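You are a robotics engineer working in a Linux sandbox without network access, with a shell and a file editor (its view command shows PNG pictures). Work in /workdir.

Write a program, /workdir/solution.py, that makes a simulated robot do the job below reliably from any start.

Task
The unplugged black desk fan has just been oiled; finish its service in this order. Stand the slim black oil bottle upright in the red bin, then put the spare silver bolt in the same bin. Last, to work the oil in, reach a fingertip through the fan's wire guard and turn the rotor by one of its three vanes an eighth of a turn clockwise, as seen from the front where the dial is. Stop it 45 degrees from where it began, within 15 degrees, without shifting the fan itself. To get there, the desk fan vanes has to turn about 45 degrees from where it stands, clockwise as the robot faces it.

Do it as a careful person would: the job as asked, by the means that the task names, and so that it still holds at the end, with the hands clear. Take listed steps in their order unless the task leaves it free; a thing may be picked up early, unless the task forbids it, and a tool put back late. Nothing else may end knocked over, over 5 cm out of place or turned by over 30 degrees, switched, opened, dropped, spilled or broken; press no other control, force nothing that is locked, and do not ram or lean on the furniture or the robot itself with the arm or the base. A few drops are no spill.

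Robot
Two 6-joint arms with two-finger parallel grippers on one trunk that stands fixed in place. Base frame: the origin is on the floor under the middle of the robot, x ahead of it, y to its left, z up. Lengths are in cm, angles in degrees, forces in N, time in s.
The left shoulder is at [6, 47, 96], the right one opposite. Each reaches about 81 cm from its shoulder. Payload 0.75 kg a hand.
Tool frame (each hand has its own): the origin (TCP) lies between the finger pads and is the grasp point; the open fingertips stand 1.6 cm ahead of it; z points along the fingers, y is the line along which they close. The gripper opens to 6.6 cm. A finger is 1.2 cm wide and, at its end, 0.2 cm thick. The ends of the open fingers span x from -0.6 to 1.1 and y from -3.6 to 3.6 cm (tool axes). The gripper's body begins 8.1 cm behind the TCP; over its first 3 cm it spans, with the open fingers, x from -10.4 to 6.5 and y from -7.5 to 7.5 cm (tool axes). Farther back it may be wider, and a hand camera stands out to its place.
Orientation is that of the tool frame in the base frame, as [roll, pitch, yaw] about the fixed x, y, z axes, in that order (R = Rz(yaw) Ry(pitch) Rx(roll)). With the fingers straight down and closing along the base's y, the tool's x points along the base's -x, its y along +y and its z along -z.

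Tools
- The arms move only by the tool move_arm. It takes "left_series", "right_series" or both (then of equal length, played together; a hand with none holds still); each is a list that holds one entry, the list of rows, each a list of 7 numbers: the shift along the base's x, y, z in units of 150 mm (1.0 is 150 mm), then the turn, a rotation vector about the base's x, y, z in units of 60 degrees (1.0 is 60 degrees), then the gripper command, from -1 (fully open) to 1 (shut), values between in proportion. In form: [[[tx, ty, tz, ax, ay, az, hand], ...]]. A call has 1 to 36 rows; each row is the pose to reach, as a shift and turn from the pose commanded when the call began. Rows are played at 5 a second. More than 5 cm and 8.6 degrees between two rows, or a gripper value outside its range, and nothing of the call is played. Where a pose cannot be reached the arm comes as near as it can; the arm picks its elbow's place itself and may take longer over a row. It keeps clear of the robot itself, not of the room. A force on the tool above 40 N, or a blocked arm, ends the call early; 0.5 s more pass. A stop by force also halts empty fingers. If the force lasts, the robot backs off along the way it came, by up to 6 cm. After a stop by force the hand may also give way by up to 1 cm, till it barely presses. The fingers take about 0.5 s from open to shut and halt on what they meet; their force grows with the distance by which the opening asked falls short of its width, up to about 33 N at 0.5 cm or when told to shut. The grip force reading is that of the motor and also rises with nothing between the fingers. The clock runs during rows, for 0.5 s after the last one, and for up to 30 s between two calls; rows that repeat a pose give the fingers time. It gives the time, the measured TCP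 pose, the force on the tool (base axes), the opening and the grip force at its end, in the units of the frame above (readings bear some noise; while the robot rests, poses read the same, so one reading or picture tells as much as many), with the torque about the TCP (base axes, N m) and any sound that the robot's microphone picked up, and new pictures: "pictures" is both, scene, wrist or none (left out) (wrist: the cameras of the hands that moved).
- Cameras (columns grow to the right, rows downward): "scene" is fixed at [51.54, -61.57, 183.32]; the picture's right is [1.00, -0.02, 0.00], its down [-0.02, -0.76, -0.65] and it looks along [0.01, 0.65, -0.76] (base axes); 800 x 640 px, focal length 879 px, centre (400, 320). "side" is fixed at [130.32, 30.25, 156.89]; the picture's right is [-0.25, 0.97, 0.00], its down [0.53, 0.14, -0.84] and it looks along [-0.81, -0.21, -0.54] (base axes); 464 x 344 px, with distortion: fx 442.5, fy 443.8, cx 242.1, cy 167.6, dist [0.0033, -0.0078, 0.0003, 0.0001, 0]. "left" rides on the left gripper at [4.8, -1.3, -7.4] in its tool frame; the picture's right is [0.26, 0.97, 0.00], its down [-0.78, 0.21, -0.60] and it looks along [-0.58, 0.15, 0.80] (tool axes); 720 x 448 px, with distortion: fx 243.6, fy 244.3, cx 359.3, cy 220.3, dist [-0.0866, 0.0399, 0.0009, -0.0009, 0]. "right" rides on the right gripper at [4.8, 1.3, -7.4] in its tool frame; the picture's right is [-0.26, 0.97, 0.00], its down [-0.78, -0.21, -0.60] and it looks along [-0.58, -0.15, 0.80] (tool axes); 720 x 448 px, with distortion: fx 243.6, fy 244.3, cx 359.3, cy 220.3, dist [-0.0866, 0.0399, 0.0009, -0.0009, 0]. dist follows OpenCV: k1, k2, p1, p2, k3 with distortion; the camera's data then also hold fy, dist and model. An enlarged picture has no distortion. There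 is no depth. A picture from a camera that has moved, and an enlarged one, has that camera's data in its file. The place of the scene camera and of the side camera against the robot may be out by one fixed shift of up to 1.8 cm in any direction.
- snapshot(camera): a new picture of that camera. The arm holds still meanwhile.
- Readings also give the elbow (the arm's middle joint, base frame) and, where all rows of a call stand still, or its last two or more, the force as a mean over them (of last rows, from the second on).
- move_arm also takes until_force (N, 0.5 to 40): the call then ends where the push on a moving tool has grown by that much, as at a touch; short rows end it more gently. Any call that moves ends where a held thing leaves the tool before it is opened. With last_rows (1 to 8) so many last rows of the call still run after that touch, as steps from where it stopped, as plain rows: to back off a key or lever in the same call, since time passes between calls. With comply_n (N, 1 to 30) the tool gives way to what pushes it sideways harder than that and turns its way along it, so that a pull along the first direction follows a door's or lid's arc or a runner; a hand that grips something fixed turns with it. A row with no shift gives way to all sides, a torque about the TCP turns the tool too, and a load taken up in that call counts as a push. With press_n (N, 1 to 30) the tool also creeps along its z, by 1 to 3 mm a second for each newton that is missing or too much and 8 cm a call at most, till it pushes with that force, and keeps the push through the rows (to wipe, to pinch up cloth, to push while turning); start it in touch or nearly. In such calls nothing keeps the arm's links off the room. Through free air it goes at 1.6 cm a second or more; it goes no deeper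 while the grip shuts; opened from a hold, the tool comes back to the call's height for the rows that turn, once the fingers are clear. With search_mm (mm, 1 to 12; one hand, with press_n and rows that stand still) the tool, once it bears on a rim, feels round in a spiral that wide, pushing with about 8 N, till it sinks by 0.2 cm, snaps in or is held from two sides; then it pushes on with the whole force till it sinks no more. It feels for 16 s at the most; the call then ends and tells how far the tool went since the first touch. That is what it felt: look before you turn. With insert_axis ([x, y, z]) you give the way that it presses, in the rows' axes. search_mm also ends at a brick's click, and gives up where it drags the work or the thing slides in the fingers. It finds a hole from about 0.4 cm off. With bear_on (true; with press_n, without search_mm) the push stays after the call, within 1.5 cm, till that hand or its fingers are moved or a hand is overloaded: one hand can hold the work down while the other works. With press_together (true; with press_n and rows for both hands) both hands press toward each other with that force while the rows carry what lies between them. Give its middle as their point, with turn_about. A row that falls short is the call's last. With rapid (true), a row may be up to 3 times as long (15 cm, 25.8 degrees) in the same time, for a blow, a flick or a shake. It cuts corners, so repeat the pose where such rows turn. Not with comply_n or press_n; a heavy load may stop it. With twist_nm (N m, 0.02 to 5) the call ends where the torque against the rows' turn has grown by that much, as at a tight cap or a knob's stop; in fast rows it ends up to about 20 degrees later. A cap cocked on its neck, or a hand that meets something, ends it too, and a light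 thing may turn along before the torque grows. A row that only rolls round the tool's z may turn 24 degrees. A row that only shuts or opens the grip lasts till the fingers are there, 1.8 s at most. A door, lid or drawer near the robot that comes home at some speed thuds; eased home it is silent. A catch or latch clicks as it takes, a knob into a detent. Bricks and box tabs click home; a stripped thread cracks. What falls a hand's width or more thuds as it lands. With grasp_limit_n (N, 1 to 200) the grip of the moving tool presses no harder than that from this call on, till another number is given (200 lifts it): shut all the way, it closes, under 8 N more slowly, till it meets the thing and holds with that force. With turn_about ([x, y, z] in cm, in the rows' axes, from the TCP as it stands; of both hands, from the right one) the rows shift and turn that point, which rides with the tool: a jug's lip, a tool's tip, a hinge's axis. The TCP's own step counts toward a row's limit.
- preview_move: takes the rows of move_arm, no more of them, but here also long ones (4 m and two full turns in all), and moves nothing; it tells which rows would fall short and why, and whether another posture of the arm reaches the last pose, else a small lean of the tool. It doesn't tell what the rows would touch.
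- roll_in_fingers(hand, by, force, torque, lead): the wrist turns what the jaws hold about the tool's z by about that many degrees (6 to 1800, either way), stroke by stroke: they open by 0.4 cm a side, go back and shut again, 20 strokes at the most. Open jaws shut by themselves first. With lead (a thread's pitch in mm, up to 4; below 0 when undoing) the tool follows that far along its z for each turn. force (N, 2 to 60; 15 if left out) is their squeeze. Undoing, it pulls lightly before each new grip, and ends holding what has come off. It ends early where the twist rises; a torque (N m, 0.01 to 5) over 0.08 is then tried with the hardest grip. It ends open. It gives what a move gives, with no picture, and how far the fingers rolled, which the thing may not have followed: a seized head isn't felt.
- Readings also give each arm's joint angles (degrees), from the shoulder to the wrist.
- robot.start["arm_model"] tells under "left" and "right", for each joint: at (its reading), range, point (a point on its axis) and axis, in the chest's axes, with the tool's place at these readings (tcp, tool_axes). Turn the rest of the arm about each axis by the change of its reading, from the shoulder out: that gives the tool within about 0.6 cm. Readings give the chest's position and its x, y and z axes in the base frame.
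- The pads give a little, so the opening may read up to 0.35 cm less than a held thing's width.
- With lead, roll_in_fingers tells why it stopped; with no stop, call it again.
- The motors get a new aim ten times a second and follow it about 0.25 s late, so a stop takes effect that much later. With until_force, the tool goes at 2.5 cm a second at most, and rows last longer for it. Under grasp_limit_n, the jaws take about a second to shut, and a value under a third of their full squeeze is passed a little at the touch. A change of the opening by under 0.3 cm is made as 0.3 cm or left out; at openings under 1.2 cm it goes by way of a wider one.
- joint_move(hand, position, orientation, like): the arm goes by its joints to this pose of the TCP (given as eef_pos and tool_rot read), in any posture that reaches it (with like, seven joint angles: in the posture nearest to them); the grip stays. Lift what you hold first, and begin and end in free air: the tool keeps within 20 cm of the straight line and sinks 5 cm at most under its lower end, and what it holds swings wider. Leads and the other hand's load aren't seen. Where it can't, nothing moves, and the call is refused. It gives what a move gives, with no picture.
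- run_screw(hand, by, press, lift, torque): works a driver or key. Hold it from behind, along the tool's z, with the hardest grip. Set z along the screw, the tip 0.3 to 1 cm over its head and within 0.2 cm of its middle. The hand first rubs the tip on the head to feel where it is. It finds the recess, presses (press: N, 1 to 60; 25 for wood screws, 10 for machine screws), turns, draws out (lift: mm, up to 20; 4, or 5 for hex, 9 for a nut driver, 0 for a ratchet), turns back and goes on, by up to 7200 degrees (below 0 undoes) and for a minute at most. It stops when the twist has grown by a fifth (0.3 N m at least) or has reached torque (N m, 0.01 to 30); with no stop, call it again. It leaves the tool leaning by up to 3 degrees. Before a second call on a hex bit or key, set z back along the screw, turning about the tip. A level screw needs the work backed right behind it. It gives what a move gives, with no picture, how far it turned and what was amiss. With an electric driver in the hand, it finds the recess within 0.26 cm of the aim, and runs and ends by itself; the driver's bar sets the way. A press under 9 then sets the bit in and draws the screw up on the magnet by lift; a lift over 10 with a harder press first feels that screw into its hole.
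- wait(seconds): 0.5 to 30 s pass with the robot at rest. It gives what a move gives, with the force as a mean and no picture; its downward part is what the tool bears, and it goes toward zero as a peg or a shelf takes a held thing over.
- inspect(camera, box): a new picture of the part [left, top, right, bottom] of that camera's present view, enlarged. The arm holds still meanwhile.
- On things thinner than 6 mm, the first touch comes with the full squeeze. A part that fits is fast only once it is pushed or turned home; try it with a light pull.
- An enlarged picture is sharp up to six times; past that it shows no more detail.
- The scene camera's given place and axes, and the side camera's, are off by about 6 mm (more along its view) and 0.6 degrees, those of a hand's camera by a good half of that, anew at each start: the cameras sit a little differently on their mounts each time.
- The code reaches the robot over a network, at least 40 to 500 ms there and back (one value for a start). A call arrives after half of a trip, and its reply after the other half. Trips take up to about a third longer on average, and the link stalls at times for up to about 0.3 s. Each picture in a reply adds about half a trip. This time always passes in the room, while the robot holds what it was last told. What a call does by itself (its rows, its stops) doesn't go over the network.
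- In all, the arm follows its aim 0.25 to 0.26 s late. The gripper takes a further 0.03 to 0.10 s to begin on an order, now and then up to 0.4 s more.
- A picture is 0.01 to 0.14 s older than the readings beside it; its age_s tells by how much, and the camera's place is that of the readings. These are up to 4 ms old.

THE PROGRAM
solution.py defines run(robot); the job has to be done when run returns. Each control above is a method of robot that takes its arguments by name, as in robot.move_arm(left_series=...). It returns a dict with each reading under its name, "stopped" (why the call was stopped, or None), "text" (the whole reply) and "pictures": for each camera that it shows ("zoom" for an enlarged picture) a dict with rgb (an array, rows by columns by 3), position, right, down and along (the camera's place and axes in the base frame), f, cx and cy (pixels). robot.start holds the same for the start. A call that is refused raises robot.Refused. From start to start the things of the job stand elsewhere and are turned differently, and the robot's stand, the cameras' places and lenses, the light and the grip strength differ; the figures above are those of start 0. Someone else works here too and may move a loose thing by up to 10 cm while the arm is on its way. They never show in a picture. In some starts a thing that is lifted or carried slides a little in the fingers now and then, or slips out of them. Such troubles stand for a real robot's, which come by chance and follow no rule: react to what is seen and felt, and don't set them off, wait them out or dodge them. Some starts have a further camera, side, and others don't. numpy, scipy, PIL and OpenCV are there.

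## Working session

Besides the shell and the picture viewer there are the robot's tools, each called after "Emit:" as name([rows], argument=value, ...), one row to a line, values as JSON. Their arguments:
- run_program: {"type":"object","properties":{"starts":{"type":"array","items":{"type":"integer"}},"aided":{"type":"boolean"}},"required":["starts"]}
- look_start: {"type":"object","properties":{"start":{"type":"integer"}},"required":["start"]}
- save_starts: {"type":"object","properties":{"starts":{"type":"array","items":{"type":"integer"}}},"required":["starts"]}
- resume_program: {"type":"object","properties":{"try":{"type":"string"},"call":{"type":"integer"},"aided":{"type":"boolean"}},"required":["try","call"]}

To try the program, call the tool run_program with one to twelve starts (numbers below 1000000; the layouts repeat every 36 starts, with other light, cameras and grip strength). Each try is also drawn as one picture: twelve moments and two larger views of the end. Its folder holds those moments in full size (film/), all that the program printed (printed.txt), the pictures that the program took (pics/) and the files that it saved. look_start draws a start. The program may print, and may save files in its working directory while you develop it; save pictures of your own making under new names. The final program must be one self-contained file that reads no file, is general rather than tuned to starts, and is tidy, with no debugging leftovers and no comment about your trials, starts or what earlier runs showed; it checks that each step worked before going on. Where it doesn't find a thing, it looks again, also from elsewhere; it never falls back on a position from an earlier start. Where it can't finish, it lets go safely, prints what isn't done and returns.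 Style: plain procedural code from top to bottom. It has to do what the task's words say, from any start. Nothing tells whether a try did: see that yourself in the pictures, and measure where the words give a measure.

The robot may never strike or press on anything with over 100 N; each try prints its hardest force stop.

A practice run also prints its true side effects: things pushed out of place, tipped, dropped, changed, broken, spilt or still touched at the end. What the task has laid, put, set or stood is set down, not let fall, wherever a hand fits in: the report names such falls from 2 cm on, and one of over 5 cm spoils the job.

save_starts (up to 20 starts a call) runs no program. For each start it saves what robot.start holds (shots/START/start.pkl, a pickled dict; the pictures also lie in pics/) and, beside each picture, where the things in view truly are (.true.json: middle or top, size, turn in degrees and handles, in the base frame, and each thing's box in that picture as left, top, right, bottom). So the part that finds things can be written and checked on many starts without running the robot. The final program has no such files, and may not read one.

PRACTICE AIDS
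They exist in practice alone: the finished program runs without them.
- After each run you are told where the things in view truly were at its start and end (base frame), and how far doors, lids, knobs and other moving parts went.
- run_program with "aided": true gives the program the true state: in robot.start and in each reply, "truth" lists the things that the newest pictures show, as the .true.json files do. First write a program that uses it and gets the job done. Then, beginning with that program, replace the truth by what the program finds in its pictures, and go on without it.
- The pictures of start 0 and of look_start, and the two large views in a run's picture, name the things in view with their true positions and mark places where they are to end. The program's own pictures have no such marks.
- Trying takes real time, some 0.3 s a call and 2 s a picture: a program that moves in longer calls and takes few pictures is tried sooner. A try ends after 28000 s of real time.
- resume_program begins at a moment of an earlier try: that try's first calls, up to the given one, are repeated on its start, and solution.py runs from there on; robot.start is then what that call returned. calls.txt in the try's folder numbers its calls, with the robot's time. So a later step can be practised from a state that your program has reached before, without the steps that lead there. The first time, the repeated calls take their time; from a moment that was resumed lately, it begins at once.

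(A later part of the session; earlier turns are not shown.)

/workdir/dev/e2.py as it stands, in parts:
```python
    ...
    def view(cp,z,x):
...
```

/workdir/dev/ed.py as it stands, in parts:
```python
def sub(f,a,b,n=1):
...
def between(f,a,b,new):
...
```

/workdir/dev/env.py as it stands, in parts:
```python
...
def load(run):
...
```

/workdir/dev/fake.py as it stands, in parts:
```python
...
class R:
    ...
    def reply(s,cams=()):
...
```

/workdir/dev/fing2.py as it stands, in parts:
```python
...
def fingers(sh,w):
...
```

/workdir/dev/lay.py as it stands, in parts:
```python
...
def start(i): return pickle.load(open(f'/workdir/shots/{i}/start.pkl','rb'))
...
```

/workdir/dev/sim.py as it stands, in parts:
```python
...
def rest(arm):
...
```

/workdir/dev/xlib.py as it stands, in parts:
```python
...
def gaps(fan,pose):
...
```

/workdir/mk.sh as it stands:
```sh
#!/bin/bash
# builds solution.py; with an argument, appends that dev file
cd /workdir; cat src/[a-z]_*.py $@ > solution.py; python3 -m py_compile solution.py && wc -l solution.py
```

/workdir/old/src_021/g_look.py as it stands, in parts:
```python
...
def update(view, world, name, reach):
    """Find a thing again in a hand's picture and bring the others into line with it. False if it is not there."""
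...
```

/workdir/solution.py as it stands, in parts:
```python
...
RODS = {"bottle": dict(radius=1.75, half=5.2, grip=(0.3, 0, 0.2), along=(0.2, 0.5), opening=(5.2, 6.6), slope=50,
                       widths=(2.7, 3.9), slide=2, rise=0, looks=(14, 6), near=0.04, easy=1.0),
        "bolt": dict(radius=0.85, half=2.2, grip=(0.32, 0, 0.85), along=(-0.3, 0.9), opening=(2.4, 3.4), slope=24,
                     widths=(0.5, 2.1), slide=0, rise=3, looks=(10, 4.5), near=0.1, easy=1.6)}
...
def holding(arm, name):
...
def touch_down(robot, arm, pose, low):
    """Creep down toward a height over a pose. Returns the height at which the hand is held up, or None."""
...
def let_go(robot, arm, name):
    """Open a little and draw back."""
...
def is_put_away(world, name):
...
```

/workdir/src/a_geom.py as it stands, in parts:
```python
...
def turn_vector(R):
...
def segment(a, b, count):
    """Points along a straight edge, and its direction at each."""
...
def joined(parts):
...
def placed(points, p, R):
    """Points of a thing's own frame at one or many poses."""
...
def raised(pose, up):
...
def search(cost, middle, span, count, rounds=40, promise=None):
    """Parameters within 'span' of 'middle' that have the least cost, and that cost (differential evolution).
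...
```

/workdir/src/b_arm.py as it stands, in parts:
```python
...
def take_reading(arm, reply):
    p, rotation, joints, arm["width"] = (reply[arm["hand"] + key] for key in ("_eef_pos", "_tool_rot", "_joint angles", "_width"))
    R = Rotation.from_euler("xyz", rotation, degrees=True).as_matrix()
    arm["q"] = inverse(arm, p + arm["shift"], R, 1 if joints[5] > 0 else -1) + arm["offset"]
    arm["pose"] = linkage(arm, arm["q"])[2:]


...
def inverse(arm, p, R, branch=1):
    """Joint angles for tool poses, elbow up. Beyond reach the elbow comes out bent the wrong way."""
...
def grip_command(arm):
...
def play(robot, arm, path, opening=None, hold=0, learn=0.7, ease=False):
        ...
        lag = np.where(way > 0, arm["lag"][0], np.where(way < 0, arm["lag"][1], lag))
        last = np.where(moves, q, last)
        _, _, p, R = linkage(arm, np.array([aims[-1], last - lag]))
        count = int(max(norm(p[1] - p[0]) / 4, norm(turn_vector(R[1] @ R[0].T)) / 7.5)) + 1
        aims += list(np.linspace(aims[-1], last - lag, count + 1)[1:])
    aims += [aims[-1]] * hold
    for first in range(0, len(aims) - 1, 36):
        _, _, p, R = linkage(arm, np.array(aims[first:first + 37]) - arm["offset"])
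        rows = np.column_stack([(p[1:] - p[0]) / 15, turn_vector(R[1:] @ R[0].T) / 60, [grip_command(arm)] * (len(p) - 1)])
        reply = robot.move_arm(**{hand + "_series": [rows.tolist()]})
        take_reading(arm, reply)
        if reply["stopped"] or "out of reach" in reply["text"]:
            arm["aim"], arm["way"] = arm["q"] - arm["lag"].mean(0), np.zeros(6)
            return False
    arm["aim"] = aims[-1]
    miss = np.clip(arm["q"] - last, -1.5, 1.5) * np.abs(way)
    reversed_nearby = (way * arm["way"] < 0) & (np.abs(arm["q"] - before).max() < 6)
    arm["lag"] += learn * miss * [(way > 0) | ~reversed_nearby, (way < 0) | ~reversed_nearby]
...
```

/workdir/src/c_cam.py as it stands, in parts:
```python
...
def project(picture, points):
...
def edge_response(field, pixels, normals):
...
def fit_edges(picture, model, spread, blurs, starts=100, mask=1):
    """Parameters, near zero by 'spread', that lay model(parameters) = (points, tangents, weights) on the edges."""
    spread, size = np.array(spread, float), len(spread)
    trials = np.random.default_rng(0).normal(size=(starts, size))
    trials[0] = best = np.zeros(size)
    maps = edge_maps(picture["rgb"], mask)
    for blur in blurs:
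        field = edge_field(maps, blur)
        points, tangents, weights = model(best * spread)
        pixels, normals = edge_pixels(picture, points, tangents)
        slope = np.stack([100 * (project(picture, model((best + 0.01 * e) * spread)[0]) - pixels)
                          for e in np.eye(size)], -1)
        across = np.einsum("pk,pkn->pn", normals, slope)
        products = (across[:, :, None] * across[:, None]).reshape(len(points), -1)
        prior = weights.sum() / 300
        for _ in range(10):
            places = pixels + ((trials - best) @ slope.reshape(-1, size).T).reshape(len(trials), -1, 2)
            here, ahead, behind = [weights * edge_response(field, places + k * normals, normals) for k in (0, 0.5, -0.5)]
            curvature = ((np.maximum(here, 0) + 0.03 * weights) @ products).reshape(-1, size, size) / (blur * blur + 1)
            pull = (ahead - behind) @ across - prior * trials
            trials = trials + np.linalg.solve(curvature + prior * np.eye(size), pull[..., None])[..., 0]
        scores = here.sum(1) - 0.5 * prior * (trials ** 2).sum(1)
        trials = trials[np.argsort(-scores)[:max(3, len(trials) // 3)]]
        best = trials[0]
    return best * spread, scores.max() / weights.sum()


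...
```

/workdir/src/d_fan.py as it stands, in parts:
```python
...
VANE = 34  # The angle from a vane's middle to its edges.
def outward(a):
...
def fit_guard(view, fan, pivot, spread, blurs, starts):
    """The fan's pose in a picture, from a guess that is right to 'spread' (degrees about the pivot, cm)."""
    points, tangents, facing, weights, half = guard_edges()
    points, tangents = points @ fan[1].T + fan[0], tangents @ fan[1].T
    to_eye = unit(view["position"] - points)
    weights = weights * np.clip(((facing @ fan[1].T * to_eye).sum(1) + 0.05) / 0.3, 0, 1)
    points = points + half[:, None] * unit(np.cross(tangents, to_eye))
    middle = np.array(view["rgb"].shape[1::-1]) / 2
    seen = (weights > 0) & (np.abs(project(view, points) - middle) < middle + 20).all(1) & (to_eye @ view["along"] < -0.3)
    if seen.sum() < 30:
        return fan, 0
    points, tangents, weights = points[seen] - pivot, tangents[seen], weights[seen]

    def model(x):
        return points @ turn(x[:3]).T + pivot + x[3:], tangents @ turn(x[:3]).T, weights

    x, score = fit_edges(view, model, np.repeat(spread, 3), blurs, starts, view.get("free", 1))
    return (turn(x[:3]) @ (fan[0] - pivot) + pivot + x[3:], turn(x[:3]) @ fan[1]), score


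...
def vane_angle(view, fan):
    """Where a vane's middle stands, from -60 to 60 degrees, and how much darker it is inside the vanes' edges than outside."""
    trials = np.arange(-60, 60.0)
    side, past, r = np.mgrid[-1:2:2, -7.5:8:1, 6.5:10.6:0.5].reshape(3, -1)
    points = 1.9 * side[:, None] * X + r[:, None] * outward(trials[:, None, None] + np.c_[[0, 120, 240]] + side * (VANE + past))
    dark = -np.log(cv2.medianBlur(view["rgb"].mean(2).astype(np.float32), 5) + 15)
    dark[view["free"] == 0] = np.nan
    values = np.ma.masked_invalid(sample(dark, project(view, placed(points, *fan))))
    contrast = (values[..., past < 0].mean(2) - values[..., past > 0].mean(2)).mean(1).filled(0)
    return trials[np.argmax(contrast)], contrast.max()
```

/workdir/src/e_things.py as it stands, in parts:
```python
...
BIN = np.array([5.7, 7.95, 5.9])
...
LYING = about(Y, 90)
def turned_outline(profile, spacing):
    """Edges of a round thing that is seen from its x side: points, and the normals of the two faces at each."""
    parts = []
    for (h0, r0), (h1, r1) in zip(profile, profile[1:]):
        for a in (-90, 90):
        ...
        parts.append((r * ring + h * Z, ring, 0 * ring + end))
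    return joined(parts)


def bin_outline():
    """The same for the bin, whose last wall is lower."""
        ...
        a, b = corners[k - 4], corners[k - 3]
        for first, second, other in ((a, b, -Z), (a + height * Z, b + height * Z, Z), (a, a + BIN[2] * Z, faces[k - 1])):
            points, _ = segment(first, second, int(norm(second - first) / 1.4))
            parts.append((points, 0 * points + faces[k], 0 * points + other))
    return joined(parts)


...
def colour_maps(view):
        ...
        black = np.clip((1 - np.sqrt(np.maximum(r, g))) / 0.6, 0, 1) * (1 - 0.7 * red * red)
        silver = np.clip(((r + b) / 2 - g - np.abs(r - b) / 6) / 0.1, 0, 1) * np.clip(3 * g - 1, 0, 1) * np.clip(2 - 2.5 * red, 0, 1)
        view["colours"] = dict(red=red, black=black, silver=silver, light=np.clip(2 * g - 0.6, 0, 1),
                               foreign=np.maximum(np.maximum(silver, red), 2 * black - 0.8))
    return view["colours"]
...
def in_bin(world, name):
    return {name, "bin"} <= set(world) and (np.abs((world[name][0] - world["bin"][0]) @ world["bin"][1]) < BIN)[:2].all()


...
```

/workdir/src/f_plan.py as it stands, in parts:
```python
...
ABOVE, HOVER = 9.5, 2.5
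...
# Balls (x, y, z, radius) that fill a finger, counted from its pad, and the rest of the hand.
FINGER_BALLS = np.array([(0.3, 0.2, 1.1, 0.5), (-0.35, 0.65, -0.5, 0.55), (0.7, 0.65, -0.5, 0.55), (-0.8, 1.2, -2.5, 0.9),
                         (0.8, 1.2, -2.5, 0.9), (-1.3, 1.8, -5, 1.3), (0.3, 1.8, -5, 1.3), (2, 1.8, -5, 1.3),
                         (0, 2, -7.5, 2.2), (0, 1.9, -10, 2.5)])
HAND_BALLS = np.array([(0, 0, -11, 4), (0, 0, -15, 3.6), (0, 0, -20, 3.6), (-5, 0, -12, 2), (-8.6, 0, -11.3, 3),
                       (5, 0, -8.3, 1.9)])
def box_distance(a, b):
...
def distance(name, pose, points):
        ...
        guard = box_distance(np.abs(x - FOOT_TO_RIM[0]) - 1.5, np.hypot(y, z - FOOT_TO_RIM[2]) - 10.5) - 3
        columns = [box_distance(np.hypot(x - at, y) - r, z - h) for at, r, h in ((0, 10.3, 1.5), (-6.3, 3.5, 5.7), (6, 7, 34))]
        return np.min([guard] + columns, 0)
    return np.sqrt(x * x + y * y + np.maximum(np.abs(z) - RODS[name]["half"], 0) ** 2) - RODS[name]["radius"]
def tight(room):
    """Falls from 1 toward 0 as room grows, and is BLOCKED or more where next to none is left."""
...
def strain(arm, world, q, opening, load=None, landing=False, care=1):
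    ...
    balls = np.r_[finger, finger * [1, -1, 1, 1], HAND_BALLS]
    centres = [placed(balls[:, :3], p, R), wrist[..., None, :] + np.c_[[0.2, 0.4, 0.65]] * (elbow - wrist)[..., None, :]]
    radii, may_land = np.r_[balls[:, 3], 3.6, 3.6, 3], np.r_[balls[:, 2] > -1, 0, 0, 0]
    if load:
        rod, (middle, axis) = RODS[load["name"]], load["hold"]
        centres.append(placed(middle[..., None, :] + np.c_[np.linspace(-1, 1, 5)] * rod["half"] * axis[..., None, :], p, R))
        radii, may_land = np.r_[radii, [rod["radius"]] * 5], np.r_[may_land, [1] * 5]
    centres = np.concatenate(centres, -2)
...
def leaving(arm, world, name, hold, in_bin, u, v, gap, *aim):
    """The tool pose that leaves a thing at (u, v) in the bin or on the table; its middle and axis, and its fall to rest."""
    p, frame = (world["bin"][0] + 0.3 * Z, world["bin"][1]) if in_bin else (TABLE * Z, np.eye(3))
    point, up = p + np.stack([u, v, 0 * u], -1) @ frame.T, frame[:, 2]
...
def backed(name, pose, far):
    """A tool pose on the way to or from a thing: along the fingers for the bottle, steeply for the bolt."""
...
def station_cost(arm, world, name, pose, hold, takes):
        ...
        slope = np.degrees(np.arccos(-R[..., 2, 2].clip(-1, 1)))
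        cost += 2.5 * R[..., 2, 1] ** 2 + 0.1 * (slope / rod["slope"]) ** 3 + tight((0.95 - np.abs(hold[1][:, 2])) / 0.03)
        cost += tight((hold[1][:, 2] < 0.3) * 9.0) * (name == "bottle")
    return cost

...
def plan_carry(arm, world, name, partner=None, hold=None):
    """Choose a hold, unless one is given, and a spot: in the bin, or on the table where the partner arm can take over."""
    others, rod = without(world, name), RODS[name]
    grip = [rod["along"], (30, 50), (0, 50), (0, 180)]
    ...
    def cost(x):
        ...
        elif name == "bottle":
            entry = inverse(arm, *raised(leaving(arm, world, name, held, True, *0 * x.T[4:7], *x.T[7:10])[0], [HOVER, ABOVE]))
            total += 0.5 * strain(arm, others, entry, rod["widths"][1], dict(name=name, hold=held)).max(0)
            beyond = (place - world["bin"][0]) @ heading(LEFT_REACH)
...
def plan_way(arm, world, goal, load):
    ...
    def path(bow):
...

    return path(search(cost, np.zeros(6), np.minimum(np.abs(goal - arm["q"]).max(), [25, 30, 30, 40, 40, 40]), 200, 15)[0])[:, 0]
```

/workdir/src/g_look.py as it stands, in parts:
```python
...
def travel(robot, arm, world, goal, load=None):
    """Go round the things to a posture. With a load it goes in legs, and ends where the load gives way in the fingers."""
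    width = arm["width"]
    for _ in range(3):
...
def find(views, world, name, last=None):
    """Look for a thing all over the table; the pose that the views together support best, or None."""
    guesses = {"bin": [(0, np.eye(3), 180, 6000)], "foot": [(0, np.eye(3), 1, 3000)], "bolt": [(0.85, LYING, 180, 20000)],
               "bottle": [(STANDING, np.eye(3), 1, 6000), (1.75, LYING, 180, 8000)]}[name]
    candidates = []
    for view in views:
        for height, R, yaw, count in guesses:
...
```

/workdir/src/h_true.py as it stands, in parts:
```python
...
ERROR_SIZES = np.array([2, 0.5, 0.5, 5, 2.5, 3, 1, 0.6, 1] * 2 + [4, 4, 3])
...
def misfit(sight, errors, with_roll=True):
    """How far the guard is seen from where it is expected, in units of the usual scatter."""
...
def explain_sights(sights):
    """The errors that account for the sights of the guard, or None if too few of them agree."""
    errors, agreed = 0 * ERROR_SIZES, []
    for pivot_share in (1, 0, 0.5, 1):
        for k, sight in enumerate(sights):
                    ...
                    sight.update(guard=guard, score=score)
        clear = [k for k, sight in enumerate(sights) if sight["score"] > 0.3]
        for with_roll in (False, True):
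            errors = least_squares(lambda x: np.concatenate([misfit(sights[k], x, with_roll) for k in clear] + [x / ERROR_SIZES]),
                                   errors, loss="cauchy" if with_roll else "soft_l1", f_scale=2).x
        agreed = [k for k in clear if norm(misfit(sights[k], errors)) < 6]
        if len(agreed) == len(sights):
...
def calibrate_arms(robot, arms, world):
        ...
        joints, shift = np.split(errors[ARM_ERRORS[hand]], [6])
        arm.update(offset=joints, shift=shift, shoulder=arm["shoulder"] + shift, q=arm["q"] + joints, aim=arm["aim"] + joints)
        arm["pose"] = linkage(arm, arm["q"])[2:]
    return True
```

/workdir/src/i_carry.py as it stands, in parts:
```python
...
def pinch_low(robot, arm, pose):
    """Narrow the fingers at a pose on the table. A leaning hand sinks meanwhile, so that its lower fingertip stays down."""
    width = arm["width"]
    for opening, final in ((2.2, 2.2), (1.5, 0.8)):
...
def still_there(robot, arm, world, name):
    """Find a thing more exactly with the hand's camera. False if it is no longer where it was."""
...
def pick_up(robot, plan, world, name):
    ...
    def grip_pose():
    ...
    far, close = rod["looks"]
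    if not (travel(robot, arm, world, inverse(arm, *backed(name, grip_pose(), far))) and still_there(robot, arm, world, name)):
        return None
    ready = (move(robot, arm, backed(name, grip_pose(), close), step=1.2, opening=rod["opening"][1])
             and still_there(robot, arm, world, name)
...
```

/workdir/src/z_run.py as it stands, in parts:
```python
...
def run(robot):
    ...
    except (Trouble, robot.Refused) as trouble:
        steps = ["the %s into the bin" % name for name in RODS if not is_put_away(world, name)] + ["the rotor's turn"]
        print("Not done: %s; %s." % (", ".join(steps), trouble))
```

```bash
cd /workdir; ./mk.sh; awk 'length>120 {print FILENAME":"FNR": "length}' src/*.py; python3 -m pyflakes solution.py 2>&1 | head; cat dev/ed.py; cat dev/trace.py; cat dev/r3.py
```

```text
1264 solution.py
src/b_arm.py:24: 130
src/b_arm.py:83: 123
src/c_cam.py:71: 121
src/d_fan.py:38: 122
src/d_fan.py:57: 127
src/d_fan.py:60: 128
src/e_things.py:32: 121
src/e_things.py:41: 128
src/e_things.py:42: 128
src/e_things.py:44: 125
src/e_things.py:77: 133
src/e_things.py:143: 121
src/f_plan.py:17: 122
src/f_plan.py:36: 127
src/f_plan.py:51: 121
src/f_plan.py:55: 124
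src/f_plan.py:94: 124
src/f_plan.py:122: 122
src/f_plan.py:135: 122
src/f_plan.py:156: 126
src/f_plan.py:190: 129
src/g_look.py:11: 122
src/g_look.py:74: 122
src/h_true.py:41: 130
src/h_true.py:63: 126
src/i_carry.py:22: 124
src/i_carry.py:82: 127
python3.13: No module named pyflakes
def sub(f,a,b,n=1):
    f='/workdir/'+f; s=open(f).read(); assert s.count(a)==n,(f,a,s.count(a)); open(f,'w').write(s.replace(a,b))
def between(f,a,b,new):
    f='/workdir/'+f; s=open(f).read(); i=s.index(a); j=s.index(b,i+1) if b else len(s); open(f,'w').write(s[:i]+new+s[j:])


# ================= dev tracing (not part of the solution)
import pickle, time, functools, traceback
np.set_printoptions(precision=1, suppress=True, linewidth=220)
LOG = []; STATE = dict(truth=None, calls=0, t=0, arms={}, world={}, load=None, tag='', reply=None)
def _tr(name):
    key = {'foot': 'vanes'}.get(name, name)
    c = [t for t in STATE['truth'] or [] if key in t['name'] and 'centre' in t and ('rework' in t['name'] or name != 'bin')]
    return c[0] if c else None
def _err(name, pose):
    t = _tr(name)
    if t is None: return '%s' % pose[0]
    c = np.array(t['centre']) + {'bin': [0, 0, -3], 'foot': [3.6, 0, -26.5]}.get(name, 0)
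    return '%s d%s' % (pose[0], pose[0] - c)
OUT = []; T0 = time.time()
def say(*a): OUT.append(' '.join(map(str, ('[%d %.0fs]' % (STATE['calls'], STATE['t']),) + a)))
class Spy:
    def __init__(s, r): s.r = r; s.start = r.start; s.Refused = r.Refused; STATE['truth'] = r.start.get('truth')
    def __getattr__(s, k):
        def f(*a, **kw):
            rep = getattr(s.r, k)(*a, **kw); STATE['calls'] += 1; STATE['t'] = rep.get('time_s', STATE['t'])
            STATE['pics'] = STATE.get('pics', 0) + len(rep.get('pictures') or {})
            if k == 'move_arm': STATE['reply'] = rep
            if rep.get('truth'): STATE['truth'] = rep['truth']
            if rep.get('stopped') or 'out of reach' in rep['text']: say('STOP', rep.get('stopped'), rep['text'][:160].replace('\n', ' '))
            for line in rep['text'].split('\n'):
                if 'sound' in line.lower() or 'heard' in line.lower(): say('SOUND', line[:120])
            return rep
        return f
def _keep(tag, view, **kw):
    v = {k: x for k, x in view.items() if k != 'colours'}
    v['rgb'] = cv2.imencode('.png', v['rgb'])[1]
    arms = {h: {k: a[k] for k in ('q', 'pose', 'width', 'shoulder', 'offset', 'shift')} for h, a in STATE['arms'].items()}
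    LOG.append(dict(tag=tag, call=STATE['calls'], view=v, truth=STATE['truth'], arms=arms, world=dict(STATE['world']), load=STATE['load'] and dict(STATE['load']), **kw))
def _wrap(name, after=None, before=None):
    if name not in globals(): return
    f = globals()[name]
    def g(*a, **k):
        pre = before(*a, **k) if before else None
        r = f(*a, **k)
        if after: after(r, pre, *a, **k)
        return r
    globals()[name] = g
def _tag(name): return lambda *a, **k: STATE.update(tag=name)
for _n in ('survey', 'still_there', 'watch', 'face_fan', 'track_guard'): _wrap(_n, before=_tag(_n))
_wrap('get_ready', before=lambda robot, arms, shifts, world: STATE.update(arms=arms, world=world))
_wrap('look', lambda r, pre, robot, arm: _keep(STATE['tag'], r, hand=arm['hand']))
_wrap('fixed_views', lambda r, pre, *a: [_keep(STATE['tag'], v) for v in r])
def _explain(r, pre, sights):
    for g in sights: _keep('guard', g['view'], hand=g['arm']['hand'], q=g['q'], rim=g['rim'], guard=g.get('guard'), score=g['score'])
    say('CAL', *['%d(%.0f)' % (100 * g['score'], norm(misfit(g, r)) if r is not None and 'guard' in g else -1) for g in sights], r, r is not None and _err('foot', (sights[0]['rim'] + r[18:] * [1, 1, 0] - FOOT_TO_RIM,)))
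_wrap('explain_sights', _explain)
_scores = []
_wrap('refit', lambda r, pre, v, w, n, *a, **k: _scores.append('%.2f' % r[1]))
def _find(r, pre, views, w, n, last=None):
    if r: _scores.clear(); [refit(v, {**w, n: r}, n, near(2 + 2 * (n == 'bin'), 12), 200) for v in views]
    say(' find', n, r and _err(n, r), '' if not r or n == 'foot' else 'yaw %.0f' % angle(*r[1][1::-1, 0 if r[1][2, 2] > .7 else 2]), 'LYING' * bool(r and n == 'bottle' and r[1][2, 2] < .7), *_scores[-len(views):]); _scores.clear()
_wrap('find', _find)
_wrap('still_there', lambda r, pre, robot, arm, w, n: say(' still', n, r, _err(n, w[n]), 'moved', w[n][0] - pre[0], _scores[-1]), lambda robot, arm, w, n: w[n])
_wrap('plan_carry', lambda r, pre, arm, w, n, *a, **k: say(' plan', n, arm['hand'], 'relay' if r['partner'] else 'direct', '%.2f' % r['cost'], r['x'][:10].round(1)) if r['cost'] < 5 or len(a) > 1 else 0)
def _tips(arm): return placed(np.array([(x, s * arm['width'] / 2, 1.61) for x in (.86, -.11) for s in (1, -1)]), *arm['pose'])[:, 2].min()
_wrap('touch_down', lambda r, pre, robot, arm, pose, *a: say(' touch', r and round(r, 2), 'off', arm['pose'][0] - pose[0], 'tips z %.2f' % _tips(arm), STATE['reply'][arm['hand'] + '_wrist_force'], 'w', arm['width']))
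_wrap('pinch_low', lambda r, pre, robot, arm, pose: say(' pinch', arm['pose'][0] - pre, 'tips z %.2f' % _tips(arm), 'roll %.2f' % arm['pose'][1][2, 1], 'w', arm['width']), lambda robot, arm, pose: arm['pose'][0])
def _picked(r, pre, robot, plan, w, n):
    STATE['load'] = r and {**r, 'hand': plan['arm']['hand']}
    say('PICK', n, r and (r['hold'][0], 'ax %.0f' % angle(r['hold'][1][2], r['hold'][1][0])), 'w', plan['arm']['width'])
_wrap('pick_up', _picked)
def _watched(r, pre, robot, arms, shifts, arm):
    L = STATE['load']; say(' watch', _err(L['name'], held_pose(arm, L['hold'])), 'tilt', (_tr(L['name']) or {}).get('tilt'), 'w', arm['width'])
_wrap('watch', _watched)
_wrap('put_down', lambda r, pre, robot, arms, shifts, plan, w, l: (say('PUT', l['name'], w.get(l['name'], [None])[0], 'w', plan['arm']['width']), STATE.update(load=None)))
def _track(r, pre, robot, arm, fan, depth):
    t = _tr('foot') or {}; p, R = arm['pose']; Q = (p + R @ TIP - r[0][0]) @ upright(r[0])[1]; LOG[-1].update(fan0=fan, fan=r[0], depth=depth)
    say(' guard d%.1f sc %.2f tip x %.2f r %.2f a %.1f jump %.2f' % (depth, r[1], Q[0], norm(Q[1:]), angle(Q[2], -Q[1]), norm((p + R @ TIP - fan[0]) @ upright(fan)[1] - Q)), 'true', t.get('pivot'), t.get('axis'), t.get('now'))
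_wrap('track_guard', _track)
def _face(r, pre, *a):
    LOG[-1].update(fan=r[0]); say('FACE', r[0][0], turn_vector(r[0][1]), 'vane', r[1], 'true', (_tr('foot') or {}).get('now'))
_wrap('face_fan', _face)
_run = run
def run(robot):
    try: _run(Spy(robot))
    except Exception: print(traceback.format_exc())
    finally: pickle.dump(LOG, open('log.pkl', 'wb')); open('trace.txt', 'w').write('\n'.join(OUT) + '\n'); print('wall %.0f cpu %.0f pics %d' % (time.time() - T0, time.process_time(), STATE.get('pics', 0)))
from env import *
import glob
for d in sorted(glob.glob('/workdir/runs/%s_start*'%sys.argv[1])):
    run=d.split('/')[-1].replace('_start',':'); L=[e for e in load(run) if e['tag']=='track_guard' and e['depth']>1.9]
    rows=[]
    for e in L:
        p,R=e['arms']['right']['pose']; o=[]
        for fan in (e['fan0'],e['fan']):
            Q=(p+R@TIP-fan[0])@upright(fan)[1]; a=angle(Q[2],-Q[1])
            o.append((norm(Q[1:])-11.76-.12*cosd(12*a))*cosd(30.3)+(Q[0]+2.77)*sind(30.3))
        rows.append((a,o[0],o[1]-o[0]))
    A=np.array(rows); print(run.ljust(8),'servo',' '.join('%3.0f'%(100*v) for v in A[:,1]),' jump',' '.join('%3.0f'%(100*v) for v in A[:,2]))
print(A[:,0].round())
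```

```bash
cd /workdir; python3 dev/r3.py 029 2>&1 | tail -40; ls runs | tail -30
```

```text
029:123  servo  -8  -5 -15  -7  -4 -17  -7   7  27   4  -7 -13 -14  jump   8  -9   3   5  -7   2   1  -2   2   4 -12  11   3
029:158  servo   4  19   4  26 -14 -20 -20  25  41   6 -18  11  -8  jump   1  -4  -3  -1  -6   2  -2   4   4  -4  -6  -3   8
029:160  servo   3 -10  -1  24  -4 -11  -5  11  22  -6  -7 -10  -4  jump  -1   4   2  -2  -8   3  -3   1   5   7   3  -6  11
029:194  servo  -9  15   1  -8   6 -19 -12   4   9  24  -6 -21  -5  jump   4  -1  -6   4  -5  -3  -5   9   3  -1  -1   0   4
029:197  servo -18  12  -4   8  -3  -7  -2  10   2  12  -4  -1   7  jump  -1   9  -3  -7 -10   4  -3   6   8  -2  -8  10  -1
029:234  servo   6  -6 -16  -6  -6 -18  -1 -11   8  16  -1 -14 -17  jump   3   3  -3   5  -6  -9   4  -2   1   3  10  -1   1
029:264  servo   8  -7  -4  -9  -4 -10 -16  10   5  11  -6   4   6  jump  -3  -3   0  -5   5  -2   2  -5  12  -0   3   1   5
029:269  servo   2 -13 -16   9  11  -4 -11 -20 -10   6 -10  -9  -5  jump  -2  -2  -0  -2  -8   7  -3   0  10  -3  -3   2  11
029:299  servo   1   6  -1 -13 -23 -30 -31 -18   2  -4   7 -24 -21  jump   1   4 -11  -2   2   1   2   4   6   1   0   2   1
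029:306  servo -13  -5  -1  -4  -3 -15 -15  -9  -5  11   3  -8 -16  jump  -2  -1   1   5  -6   1   4  -7   4  -2  -8  13  -3
029:360  servo  -6  -0  -6  -7  -7 -17 -21  26   5  -4 -13 -24   5  jump   6   5 -10  -3  -4  -5  10 -18   4  14 -13   1   5
029:81   servo   2  -7   5  -2 -11 -11 -14   6  16   3 -11 -21 -19  jump  10  -4   8  -3   6  -7  -3   7  -6   0  -8   8  -0
[  9.   0.  -5.  -8. -15. -21. -26. -33. -38. -43. -49. -54. -59.]
025_start8
026_start8
027_start120
027_start158
027_start195
027_start232
027_start269
027_start306
027_start324
027_start365
027_start406
027_start45
027_start451
027_start83
028_start0
028_start12
028_start14
028_start18
029_start123
029_start158
029_start160
029_start194
029_start197
029_start234
029_start264
029_start269
029_start299
029_start306
029_start360
029_start81
```

```bash
cd /workdir; cat > dev/t1.py <<'EOF'
from ed import *
sub('src/b_arm.py','''    p, rotation, joints, arm["width"] = (reply[arm["hand"] + key] for key in ("_eef_pos", "_tool_rot", "_joint angles", "_width"))
''','''    keys = "_eef_pos", "_tool_rot", "_joint angles", "_width"
    p, rotation, joints, arm["width"] = (reply[arm["hand"] + key] for key in keys)
''')
sub('src/b_arm.py','''        rows = np.column_stack([(p[1:] - p[0]) / 15, turn_vector(R[1:] @ R[0].T) / 60, [grip_command(arm)] * (len(p) - 1)])
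''','''        grip = np.full(len(p) - 1, grip_command(arm))
        rows = np.column_stack([(p[1:] - p[0]) / 15, turn_vector(R[1:] @ R[0].T) / 60, grip])
''')
sub('src/c_cam.py','''            here, ahead, behind = [weights * edge_response(field, places + k * normals, normals) for k in (0, 0.5, -0.5)]
''','''            here, ahead, behind = [weights * edge_response(field, places + k * normals, normals)
                                   for k in (0, 0.5, -0.5)]
''')
sub('src/d_fan.py','''    seen = (weights > 0) & (np.abs(project(view, points) - middle) < middle + 20).all(1) & (to_eye @ view["along"] < -0.3)
''','''    in_frame = (np.abs(project(view, points) - middle) < middle + 20).all(1)
    seen = (weights > 0) & in_frame & (to_eye @ view["along"] < -0.3)
''')
sub('src/d_fan.py','''    """Where a vane's middle stands, from -60 to 60 degrees, and how much darker it is inside the vanes' edges than outside."""
''','''    """Where a vane's middle stands, from -60 to 60 degrees, and how much darker the vanes are than their gaps."""
''')
sub('src/d_fan.py','''    points = 1.9 * side[:, None] * X + r[:, None] * outward(trials[:, None, None] + np.c_[[0, 120, 240]] + side * (VANE + past))
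''','''    angles = trials[:, None, None] + np.c_[[0, 120, 240]] + side * (VANE + past)
    points = 1.9 * side[:, None] * X + r[:, None] * outward(angles)
''')
sub('src/e_things.py','''        for first, second, other in ((a, b, -Z), (a + height * Z, b + height * Z, Z), (a, a + BIN[2] * Z, faces[k - 1])):
''','''        edges = (a, b, -Z), (a + height * Z, b + height * Z, Z), (a, a + BIN[2] * Z, faces[k - 1])
        for first, second, other in edges:
''')
between('src/e_things.py','''    parts = []
    for first, second, count, normal in (((0.3, 0.36''','''    return joined(parts)


# For each thing''','''    edges = [((0.3, 0.36, -2.8), (0.3, 0.36, 2.1), 7, Y), ((0.3, 0, -2.9), (0.3, 0.2, -2.9), 2, -Z),
             ((0.85, 0.5, 2.35), (0.85, 0.5, 2.8), 2, Y), ((0.85, 0, 2.9), (0.85, 0.4, 2.9), 2, Z)]
    parts = []
    for first, second, count, normal in edges:
        points, _ = segment(first, second, count)
        for mirror in (1, 1 - 2 * Y):
            parts.append((points * mirror, *(0 * points + normal * mirror + k * X for k in (-99, 99))))
''')
sub('src/e_things.py','''        silver = np.clip(((r + b) / 2 - g - np.abs(r - b) / 6) / 0.1, 0, 1) * np.clip(3 * g - 1, 0, 1) * np.clip(2 - 2.5 * red, 0, 1)
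''','''        silver = np.clip(((r + b) / 2 - g - np.abs(r - b) / 6) / 0.1, 0, 1)
        silver *= np.clip(3 * g - 1, 0, 1) * np.clip(2 - 2.5 * red, 0, 1)
''')
sub('src/e_things.py','''    return {name, "bin"} <= set(world) and (np.abs((world[name][0] - world["bin"][0]) @ world["bin"][1]) < BIN)[:2].all()
''','''    if name not in world or "bin" not in world:
        return False
    return (np.abs((world[name][0] - world["bin"][0]) @ world["bin"][1]) < BIN)[:2].all()
''')
sub('src/f_plan.py','''FINGER_BALLS = np.array([(0.3, 0.2, 1.1, 0.5), (-0.35, 0.65, -0.5, 0.55), (0.7, 0.65, -0.5, 0.55), (-0.8, 1.2, -2.5, 0.9),
                         (0.8, 1.2, -2.5, 0.9), (-1.3, 1.8, -5, 1.3), (0.3, 1.8, -5, 1.3), (2, 1.8, -5, 1.3),
                         (0, 2, -7.5, 2.2), (0, 1.9, -10, 2.5)])
''','''FINGER_BALLS = np.array([(0.3, 0.2, 1.1, 0.5), (-0.35, 0.65, -0.5, 0.55), (0.7, 0.65, -0.5, 0.55),
                         (-0.8, 1.2, -2.5, 0.9), (0.8, 1.2, -2.5, 0.9), (-1.3, 1.8, -5, 1.3), (0.3, 1.8, -5, 1.3),
                         (2, 1.8, -5, 1.3), (0, 2, -7.5, 2.2), (0, 1.9, -10, 2.5)])
''')
sub('src/f_plan.py','''        columns = [box_distance(np.hypot(x - at, y) - r, z - h) for at, r, h in ((0, 10.3, 1.5), (-6.3, 3.5, 5.7), (6, 7, 34))]
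''','''        columns = [box_distance(np.hypot(x - at, y) - r, z - height)
                   for at, r, height in ((0, 10.3, 1.5), (-6.3, 3.5, 5.7), (6, 7, 34))]
''')
sub('src/f_plan.py','''    centres = [placed(balls[:, :3], p, R), wrist[..., None, :] + np.c_[[0.2, 0.4, 0.65]] * (elbow - wrist)[..., None, :]]
''','''    forearm = wrist[..., None, :] + np.c_[[0.2, 0.4, 0.65]] * (elbow - wrist)[..., None, :]
    centres = [placed(balls[:, :3], p, R), forearm]
''')
sub('src/f_plan.py','''        centres.append(placed(middle[..., None, :] + np.c_[np.linspace(-1, 1, 5)] * rod["half"] * axis[..., None, :], p, R))
''','''        core = middle[..., None, :] + np.c_[np.linspace(-1, 1, 5)] * rod["half"] * axis[..., None, :]
        centres.append(placed(core, p, R))
''')
sub('src/f_plan.py','''    """The tool pose that leaves a thing at (u, v) in the bin or on the table; its middle and axis, and its fall to rest."""
''','''    """The tool pose that leaves a thing at (u, v) in the bin or on the table; its middle, axis and fall to rest."""
''')
sub('src/f_plan.py','''        cost += 2.5 * R[..., 2, 1] ** 2 + 0.1 * (slope / rod["slope"]) ** 3 + tight((0.95 - np.abs(hold[1][:, 2])) / 0.03)
        cost += tight((hold[1][:, 2] < 0.3) * 9.0) * (name == "bottle")
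''','''        cost += 2.5 * R[..., 2, 1] ** 2 + 0.1 * (slope / rod["slope"]) ** 3
        cost += tight((0.95 - np.abs(hold[1][:, 2])) / 0.03) + tight((hold[1][:, 2] < 0.3) * 9.0) * (name == "bottle")
''')
sub('src/f_plan.py','''    """Choose a hold, unless one is given, and a spot: in the bin, or on the table where the partner arm can take over."""
''','''    """Choose a hold, unless one is given, and a spot: in the bin, or on the table for the partner arm to take over."""
''')
sub('src/f_plan.py','''            entry = inverse(arm, *raised(leaving(arm, world, name, held, True, *0 * x.T[4:7], *x.T[7:10])[0], [HOVER, ABOVE]))
''','''            central = leaving(arm, world, name, held, True, *0 * x.T[4:7], *x.T[7:10])[0]
            entry = inverse(arm, *raised(central, [HOVER, ABOVE]))
''')
sub('src/f_plan.py','''    return path(search(cost, np.zeros(6), np.minimum(np.abs(goal - arm["q"]).max(), [25, 30, 30, 40, 40, 40]), 200, 15)[0])[:, 0]
''','''    span = np.minimum(np.abs(goal - arm["q"]).max(), [25, 30, 30, 40, 40, 40])
    return path(search(cost, np.zeros(6), span, 200, 15)[0])[:, 0]
''')
sub('src/g_look.py','''    """Go round the things to a posture. With a load it goes in legs, and ends where the load gives way in the fingers."""
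''','''    """Go round the things to a posture. With a load it goes in legs, and ends if the load gives way in the fingers."""
''')
sub('src/g_look.py','''    guesses = {"bin": [(0, np.eye(3), 180, 6000)], "foot": [(0, np.eye(3), 1, 3000)], "bolt": [(0.85, LYING, 180, 20000)],
               "bottle"''','''    guesses = {"bin": [(0, np.eye(3), 180, 6000)],
               "foot": [(0, np.eye(3), 1, 3000)],
               "bolt": [(0.85, LYING, 180, 20000)],
               "bottle"''')
sub('src/h_true.py','''        clear = [k for k, sight in enumerate(sights) if sight["score"] > 0.3]
        for with_roll in (False, True):
            errors = least_squares(lambda x: np.concatenate([misfit(sights[k], x, with_roll) for k in clear] + [x / ERROR_SIZES]),
                                   errors, loss="cauchy" if with_roll else "soft_l1", f_scale=2).x
''','''        clear = [k for k, sight in enumerate(sights) if sight["score"] > 0.3]
        for with_roll, loss in ((False, "soft_l1"), (True, "cauchy")):
            errors = least_squares(residuals, errors, loss=loss, f_scale=2, args=(clear, with_roll)).x
''')
sub('src/h_true.py','''    errors, agreed = 0 * ERROR_SIZES, []
''','''    def residuals(x, chosen, with_roll):
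        return np.concatenate([misfit(sights[k], x, with_roll) for k in chosen] + [x / ERROR_SIZES])

    errors, agreed = 0 * ERROR_SIZES, []
''')
sub('src/h_true.py','''        arm.update(offset=joints, shift=shift, shoulder=arm["shoulder"] + shift, q=arm["q"] + joints, aim=arm["aim"] + joints)
''','''        arm.update(offset=joints, shift=shift, shoulder=arm["shoulder"] + shift,
                   q=arm["q"] + joints, aim=arm["aim"] + joints)
''')
sub('src/i_carry.py','''    """Narrow the fingers at a pose on the table. A leaning hand sinks meanwhile, so that its lower fingertip stays down."""
''','''    """Narrow the fingers at a pose on the table. A leaning hand sinks meanwhile, to keep its lower fingertip down."""
''')
sub('src/i_carry.py','''    if not (travel(robot, arm, world, inverse(arm, *backed(name, grip_pose(), far))) and still_there(robot, arm, world, name)):
        return None
''','''    arrived = travel(robot, arm, world, inverse(arm, *backed(name, grip_pose(), far)))
    if not (arrived and still_there(robot, arm, world, name)):
        return None
''')
EOF
cd dev && python3 t1.py && cd .. && ./mk.sh && awk 'length>120 {print FILENAME":"FNR": "length}' src/*.py
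```

```text
1286 solution.py
```

```bash
cd /workdir; cat > dev/t2.py <<'EOF'
from ed import *
sub('src/z_run.py','''def run(robot):
''','''def give_up(robot, arms, world, reason):
    """Say what is left to do, and set down whatever a hand still holds."""
    steps = ["the %s into the bin" % name for name in RODS if not is_put_away(world, name)] + ["the rotor's turn"]
    print("Not done: %s; %s." % (", ".join(steps), reason))
    for arm in arms.values():
        if arm["opening"] == 0 and arm["width"] > 0.5:
            touch_down(robot, arm, arm["pose"], -15)
            let_go(robot, arm, "bottle" if holding(arm, "bottle") else "bolt")


def run(robot):
''')
between('src/z_run.py','''        steps = ["the %s into the bin" % name for name in RODS if not is_put_away(world, name)] + ["the rotor's turn"]
        print("Not done: %s; %s." % (", ".join(steps), trouble))''',None,'''        give_up(robot, arms, world, trouble)
''')
EOF
cd dev && python3 t2.py && cd .. && ./mk.sh && tail -32 solution.py; cat dev/env.py; cp -r src old/src_030
```

```text
1295 solution.py
    pictures = robot.start["pictures"]
    for hand, arm in arms.items():
        find_mount(arm, pictures[hand])
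    world.update(locate([{**pictures[camera], "name": camera} for camera in shifts], world, shifts))
    for _ in range(3):
        if "foot" in world and calibrate_arms(robot, arms, world):
            return
        survey(robot, arms, shifts, world)
    raise Trouble("the fan's guard cannot be made out")


def give_up(robot, arms, world, reason):
    """Say what is left to do, and set down whatever a hand still holds."""
    steps = ["the %s into the bin" % name for name in RODS if not is_put_away(world, name)] + ["the rotor's turn"]
    print("Not done: %s; %s." % (", ".join(steps), reason))
    for arm in arms.values():
        if arm["opening"] == 0 and arm["width"] > 0.5:
            touch_down(robot, arm, arm["pose"], -15)
            let_go(robot, arm, "bottle" if holding(arm, "bottle") else "bolt")


def run(robot):
    arms = {hand: make_arm(robot.start, hand) for hand in ("left", "right")}
    shifts = {camera: np.zeros(3) for camera in ("scene", "side") if camera in robot.start["pictures"]}
    world = {}
    try:
        get_ready(robot, arms, shifts, world)
        fill_bin(robot, arms, shifts, world)
        turned = turn_rotor(robot, arms, shifts, world)
        print("Done: bottle and bolt are in the bin, and the rotor has turned by %.0f degrees." % turned)
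    except (Trouble, robot.Refused) as trouble:
        give_up(robot, arms, world, trouble)
"""dev environment: loads src/*.py into one namespace"""
import glob,pickle,json,sys,time
sys.path.insert(0,'/workdir/dev')
for _f in sorted(glob.glob('/workdir/src/[a-z]_*.py')): exec(compile(open(_f).read(),_f,'exec'))
import lay
np.set_printoptions(precision=2,suppress=True,linewidth=200)
def bgr(pic,k=1): return cv2.resize(np.ascontiguousarray(pic['rgb'][:,:,::-1]),None,fx=k,fy=k,interpolation=cv2.INTER_CUBIC)
def dots(m,pic,P,col=(0,0,255),k=1,r=1):
    for u in project(pic,P).reshape(-1,2):
        if np.abs(u).max()<3000: cv2.circle(m,tuple(int(v*16) for v in u*k-.5),int(r*16),col,-1,cv2.LINE_AA,4)
    return m
def crop(m,pic,p,half,k=1,size=None):
    u=(project(pic,p)*k).astype(int); h=int(half*k*pic['f']/norm(np.array(p)-pic['position']))
    c=cv2.getRectSubPix(m,(2*h,2*h),(float(u[0]),float(u[1])))
    return cv2.resize(c,(size,size),interpolation=cv2.INTER_CUBIC) if size else c
def sheet(name,ims,cols):
    ims=list(ims)
    while len(ims)%cols: ims.append(np.zeros_like(ims[0]))
    cv2.imwrite('/workdir/v/'+name+'.png',np.vstack([np.hstack(ims[i:i+cols]) for i in range(0,len(ims),cols)]))
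def label(m,s): cv2.putText(m,str(s),(4,14),0,0.45,(0,255,255),1,cv2.LINE_AA); return m
def load(run):
    L=pickle.load(open(glob.glob('/workdir/runs/%s/log.pkl'%(run.replace(':','_start') if ':' in run else run+'*'))[0],'rb'))
    for e in L:
        if 'view' in e: e['view']['rgb']=cv2.imdecode(e['view']['rgb'],1)
    return L
def tr(truth,name):
    c=[t for t in truth or [] if {'foot':'vanes','bin':'rework bin'}.get(name,name) in t['name'] and 'centre' in t]
    return c[0] if c else None
```

```bash
cd /workdir; cat > dev/t3.py <<'EOF'
import sys,glob,pickle,time
import numpy as np, cv2
def ns(d):
    g={}
    for f in sorted(glob.glob(d+'/[a-z]_*.py')): exec(compile(open(f).read(),f,'exec'),g)
    return g
res=[]
for d in ('/workdir/old/src_029','/workdir/src'):
    g=ns(d); st=pickle.load(open('/workdir/shots/3/start.pkl','rb'))
    arms={h:g['make_arm'](st,h) for h in ('left','right')}
    for h in arms: g['find_mount'](arms[h],st['pictures'][h])
    sh={c:np.zeros(3) for c in ('scene','side') if c in st['pictures']}
    w=g['locate']([{**st['pictures'][c],'name':c} for c in sh],{},sh)
    p=g['choose_plan'](arms,w,'bottle',[])
    way=g['plan_way'](arms['left'],w,arms['left']['q']+10,None)
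    L=pickle.load(open('/workdir/runs/029_start81/log.pkl','rb'))
    S=[]
    for e in L:
        if 'view' in e: e['view']['rgb']=cv2.imdecode(e['view']['rgb'],1)
        if e['tag']=='guard': S.append(dict(view=e['view'],q=e['q'],arm=arms[e['hand']],rim=e['rim'],score=0))
    er=g['explain_sights'](S)
    e=[e for e in L if e['tag']=='face_fan'][0]
    va=g['vane_angle'](e['view'],g['upright'](e['fan']))
    res.append(np.concatenate([*[v[0] for v in w.values()],p['x'],way[5],er,va]))
print(np.abs(res[0]-res[1]).max(), res[1][-2:])
EOF
time python3 dev/t3.py
```

```text
0.0 [0.         0.60991174]
real	0m55.075s
user	1m6.220s
sys	0m1.530s
```

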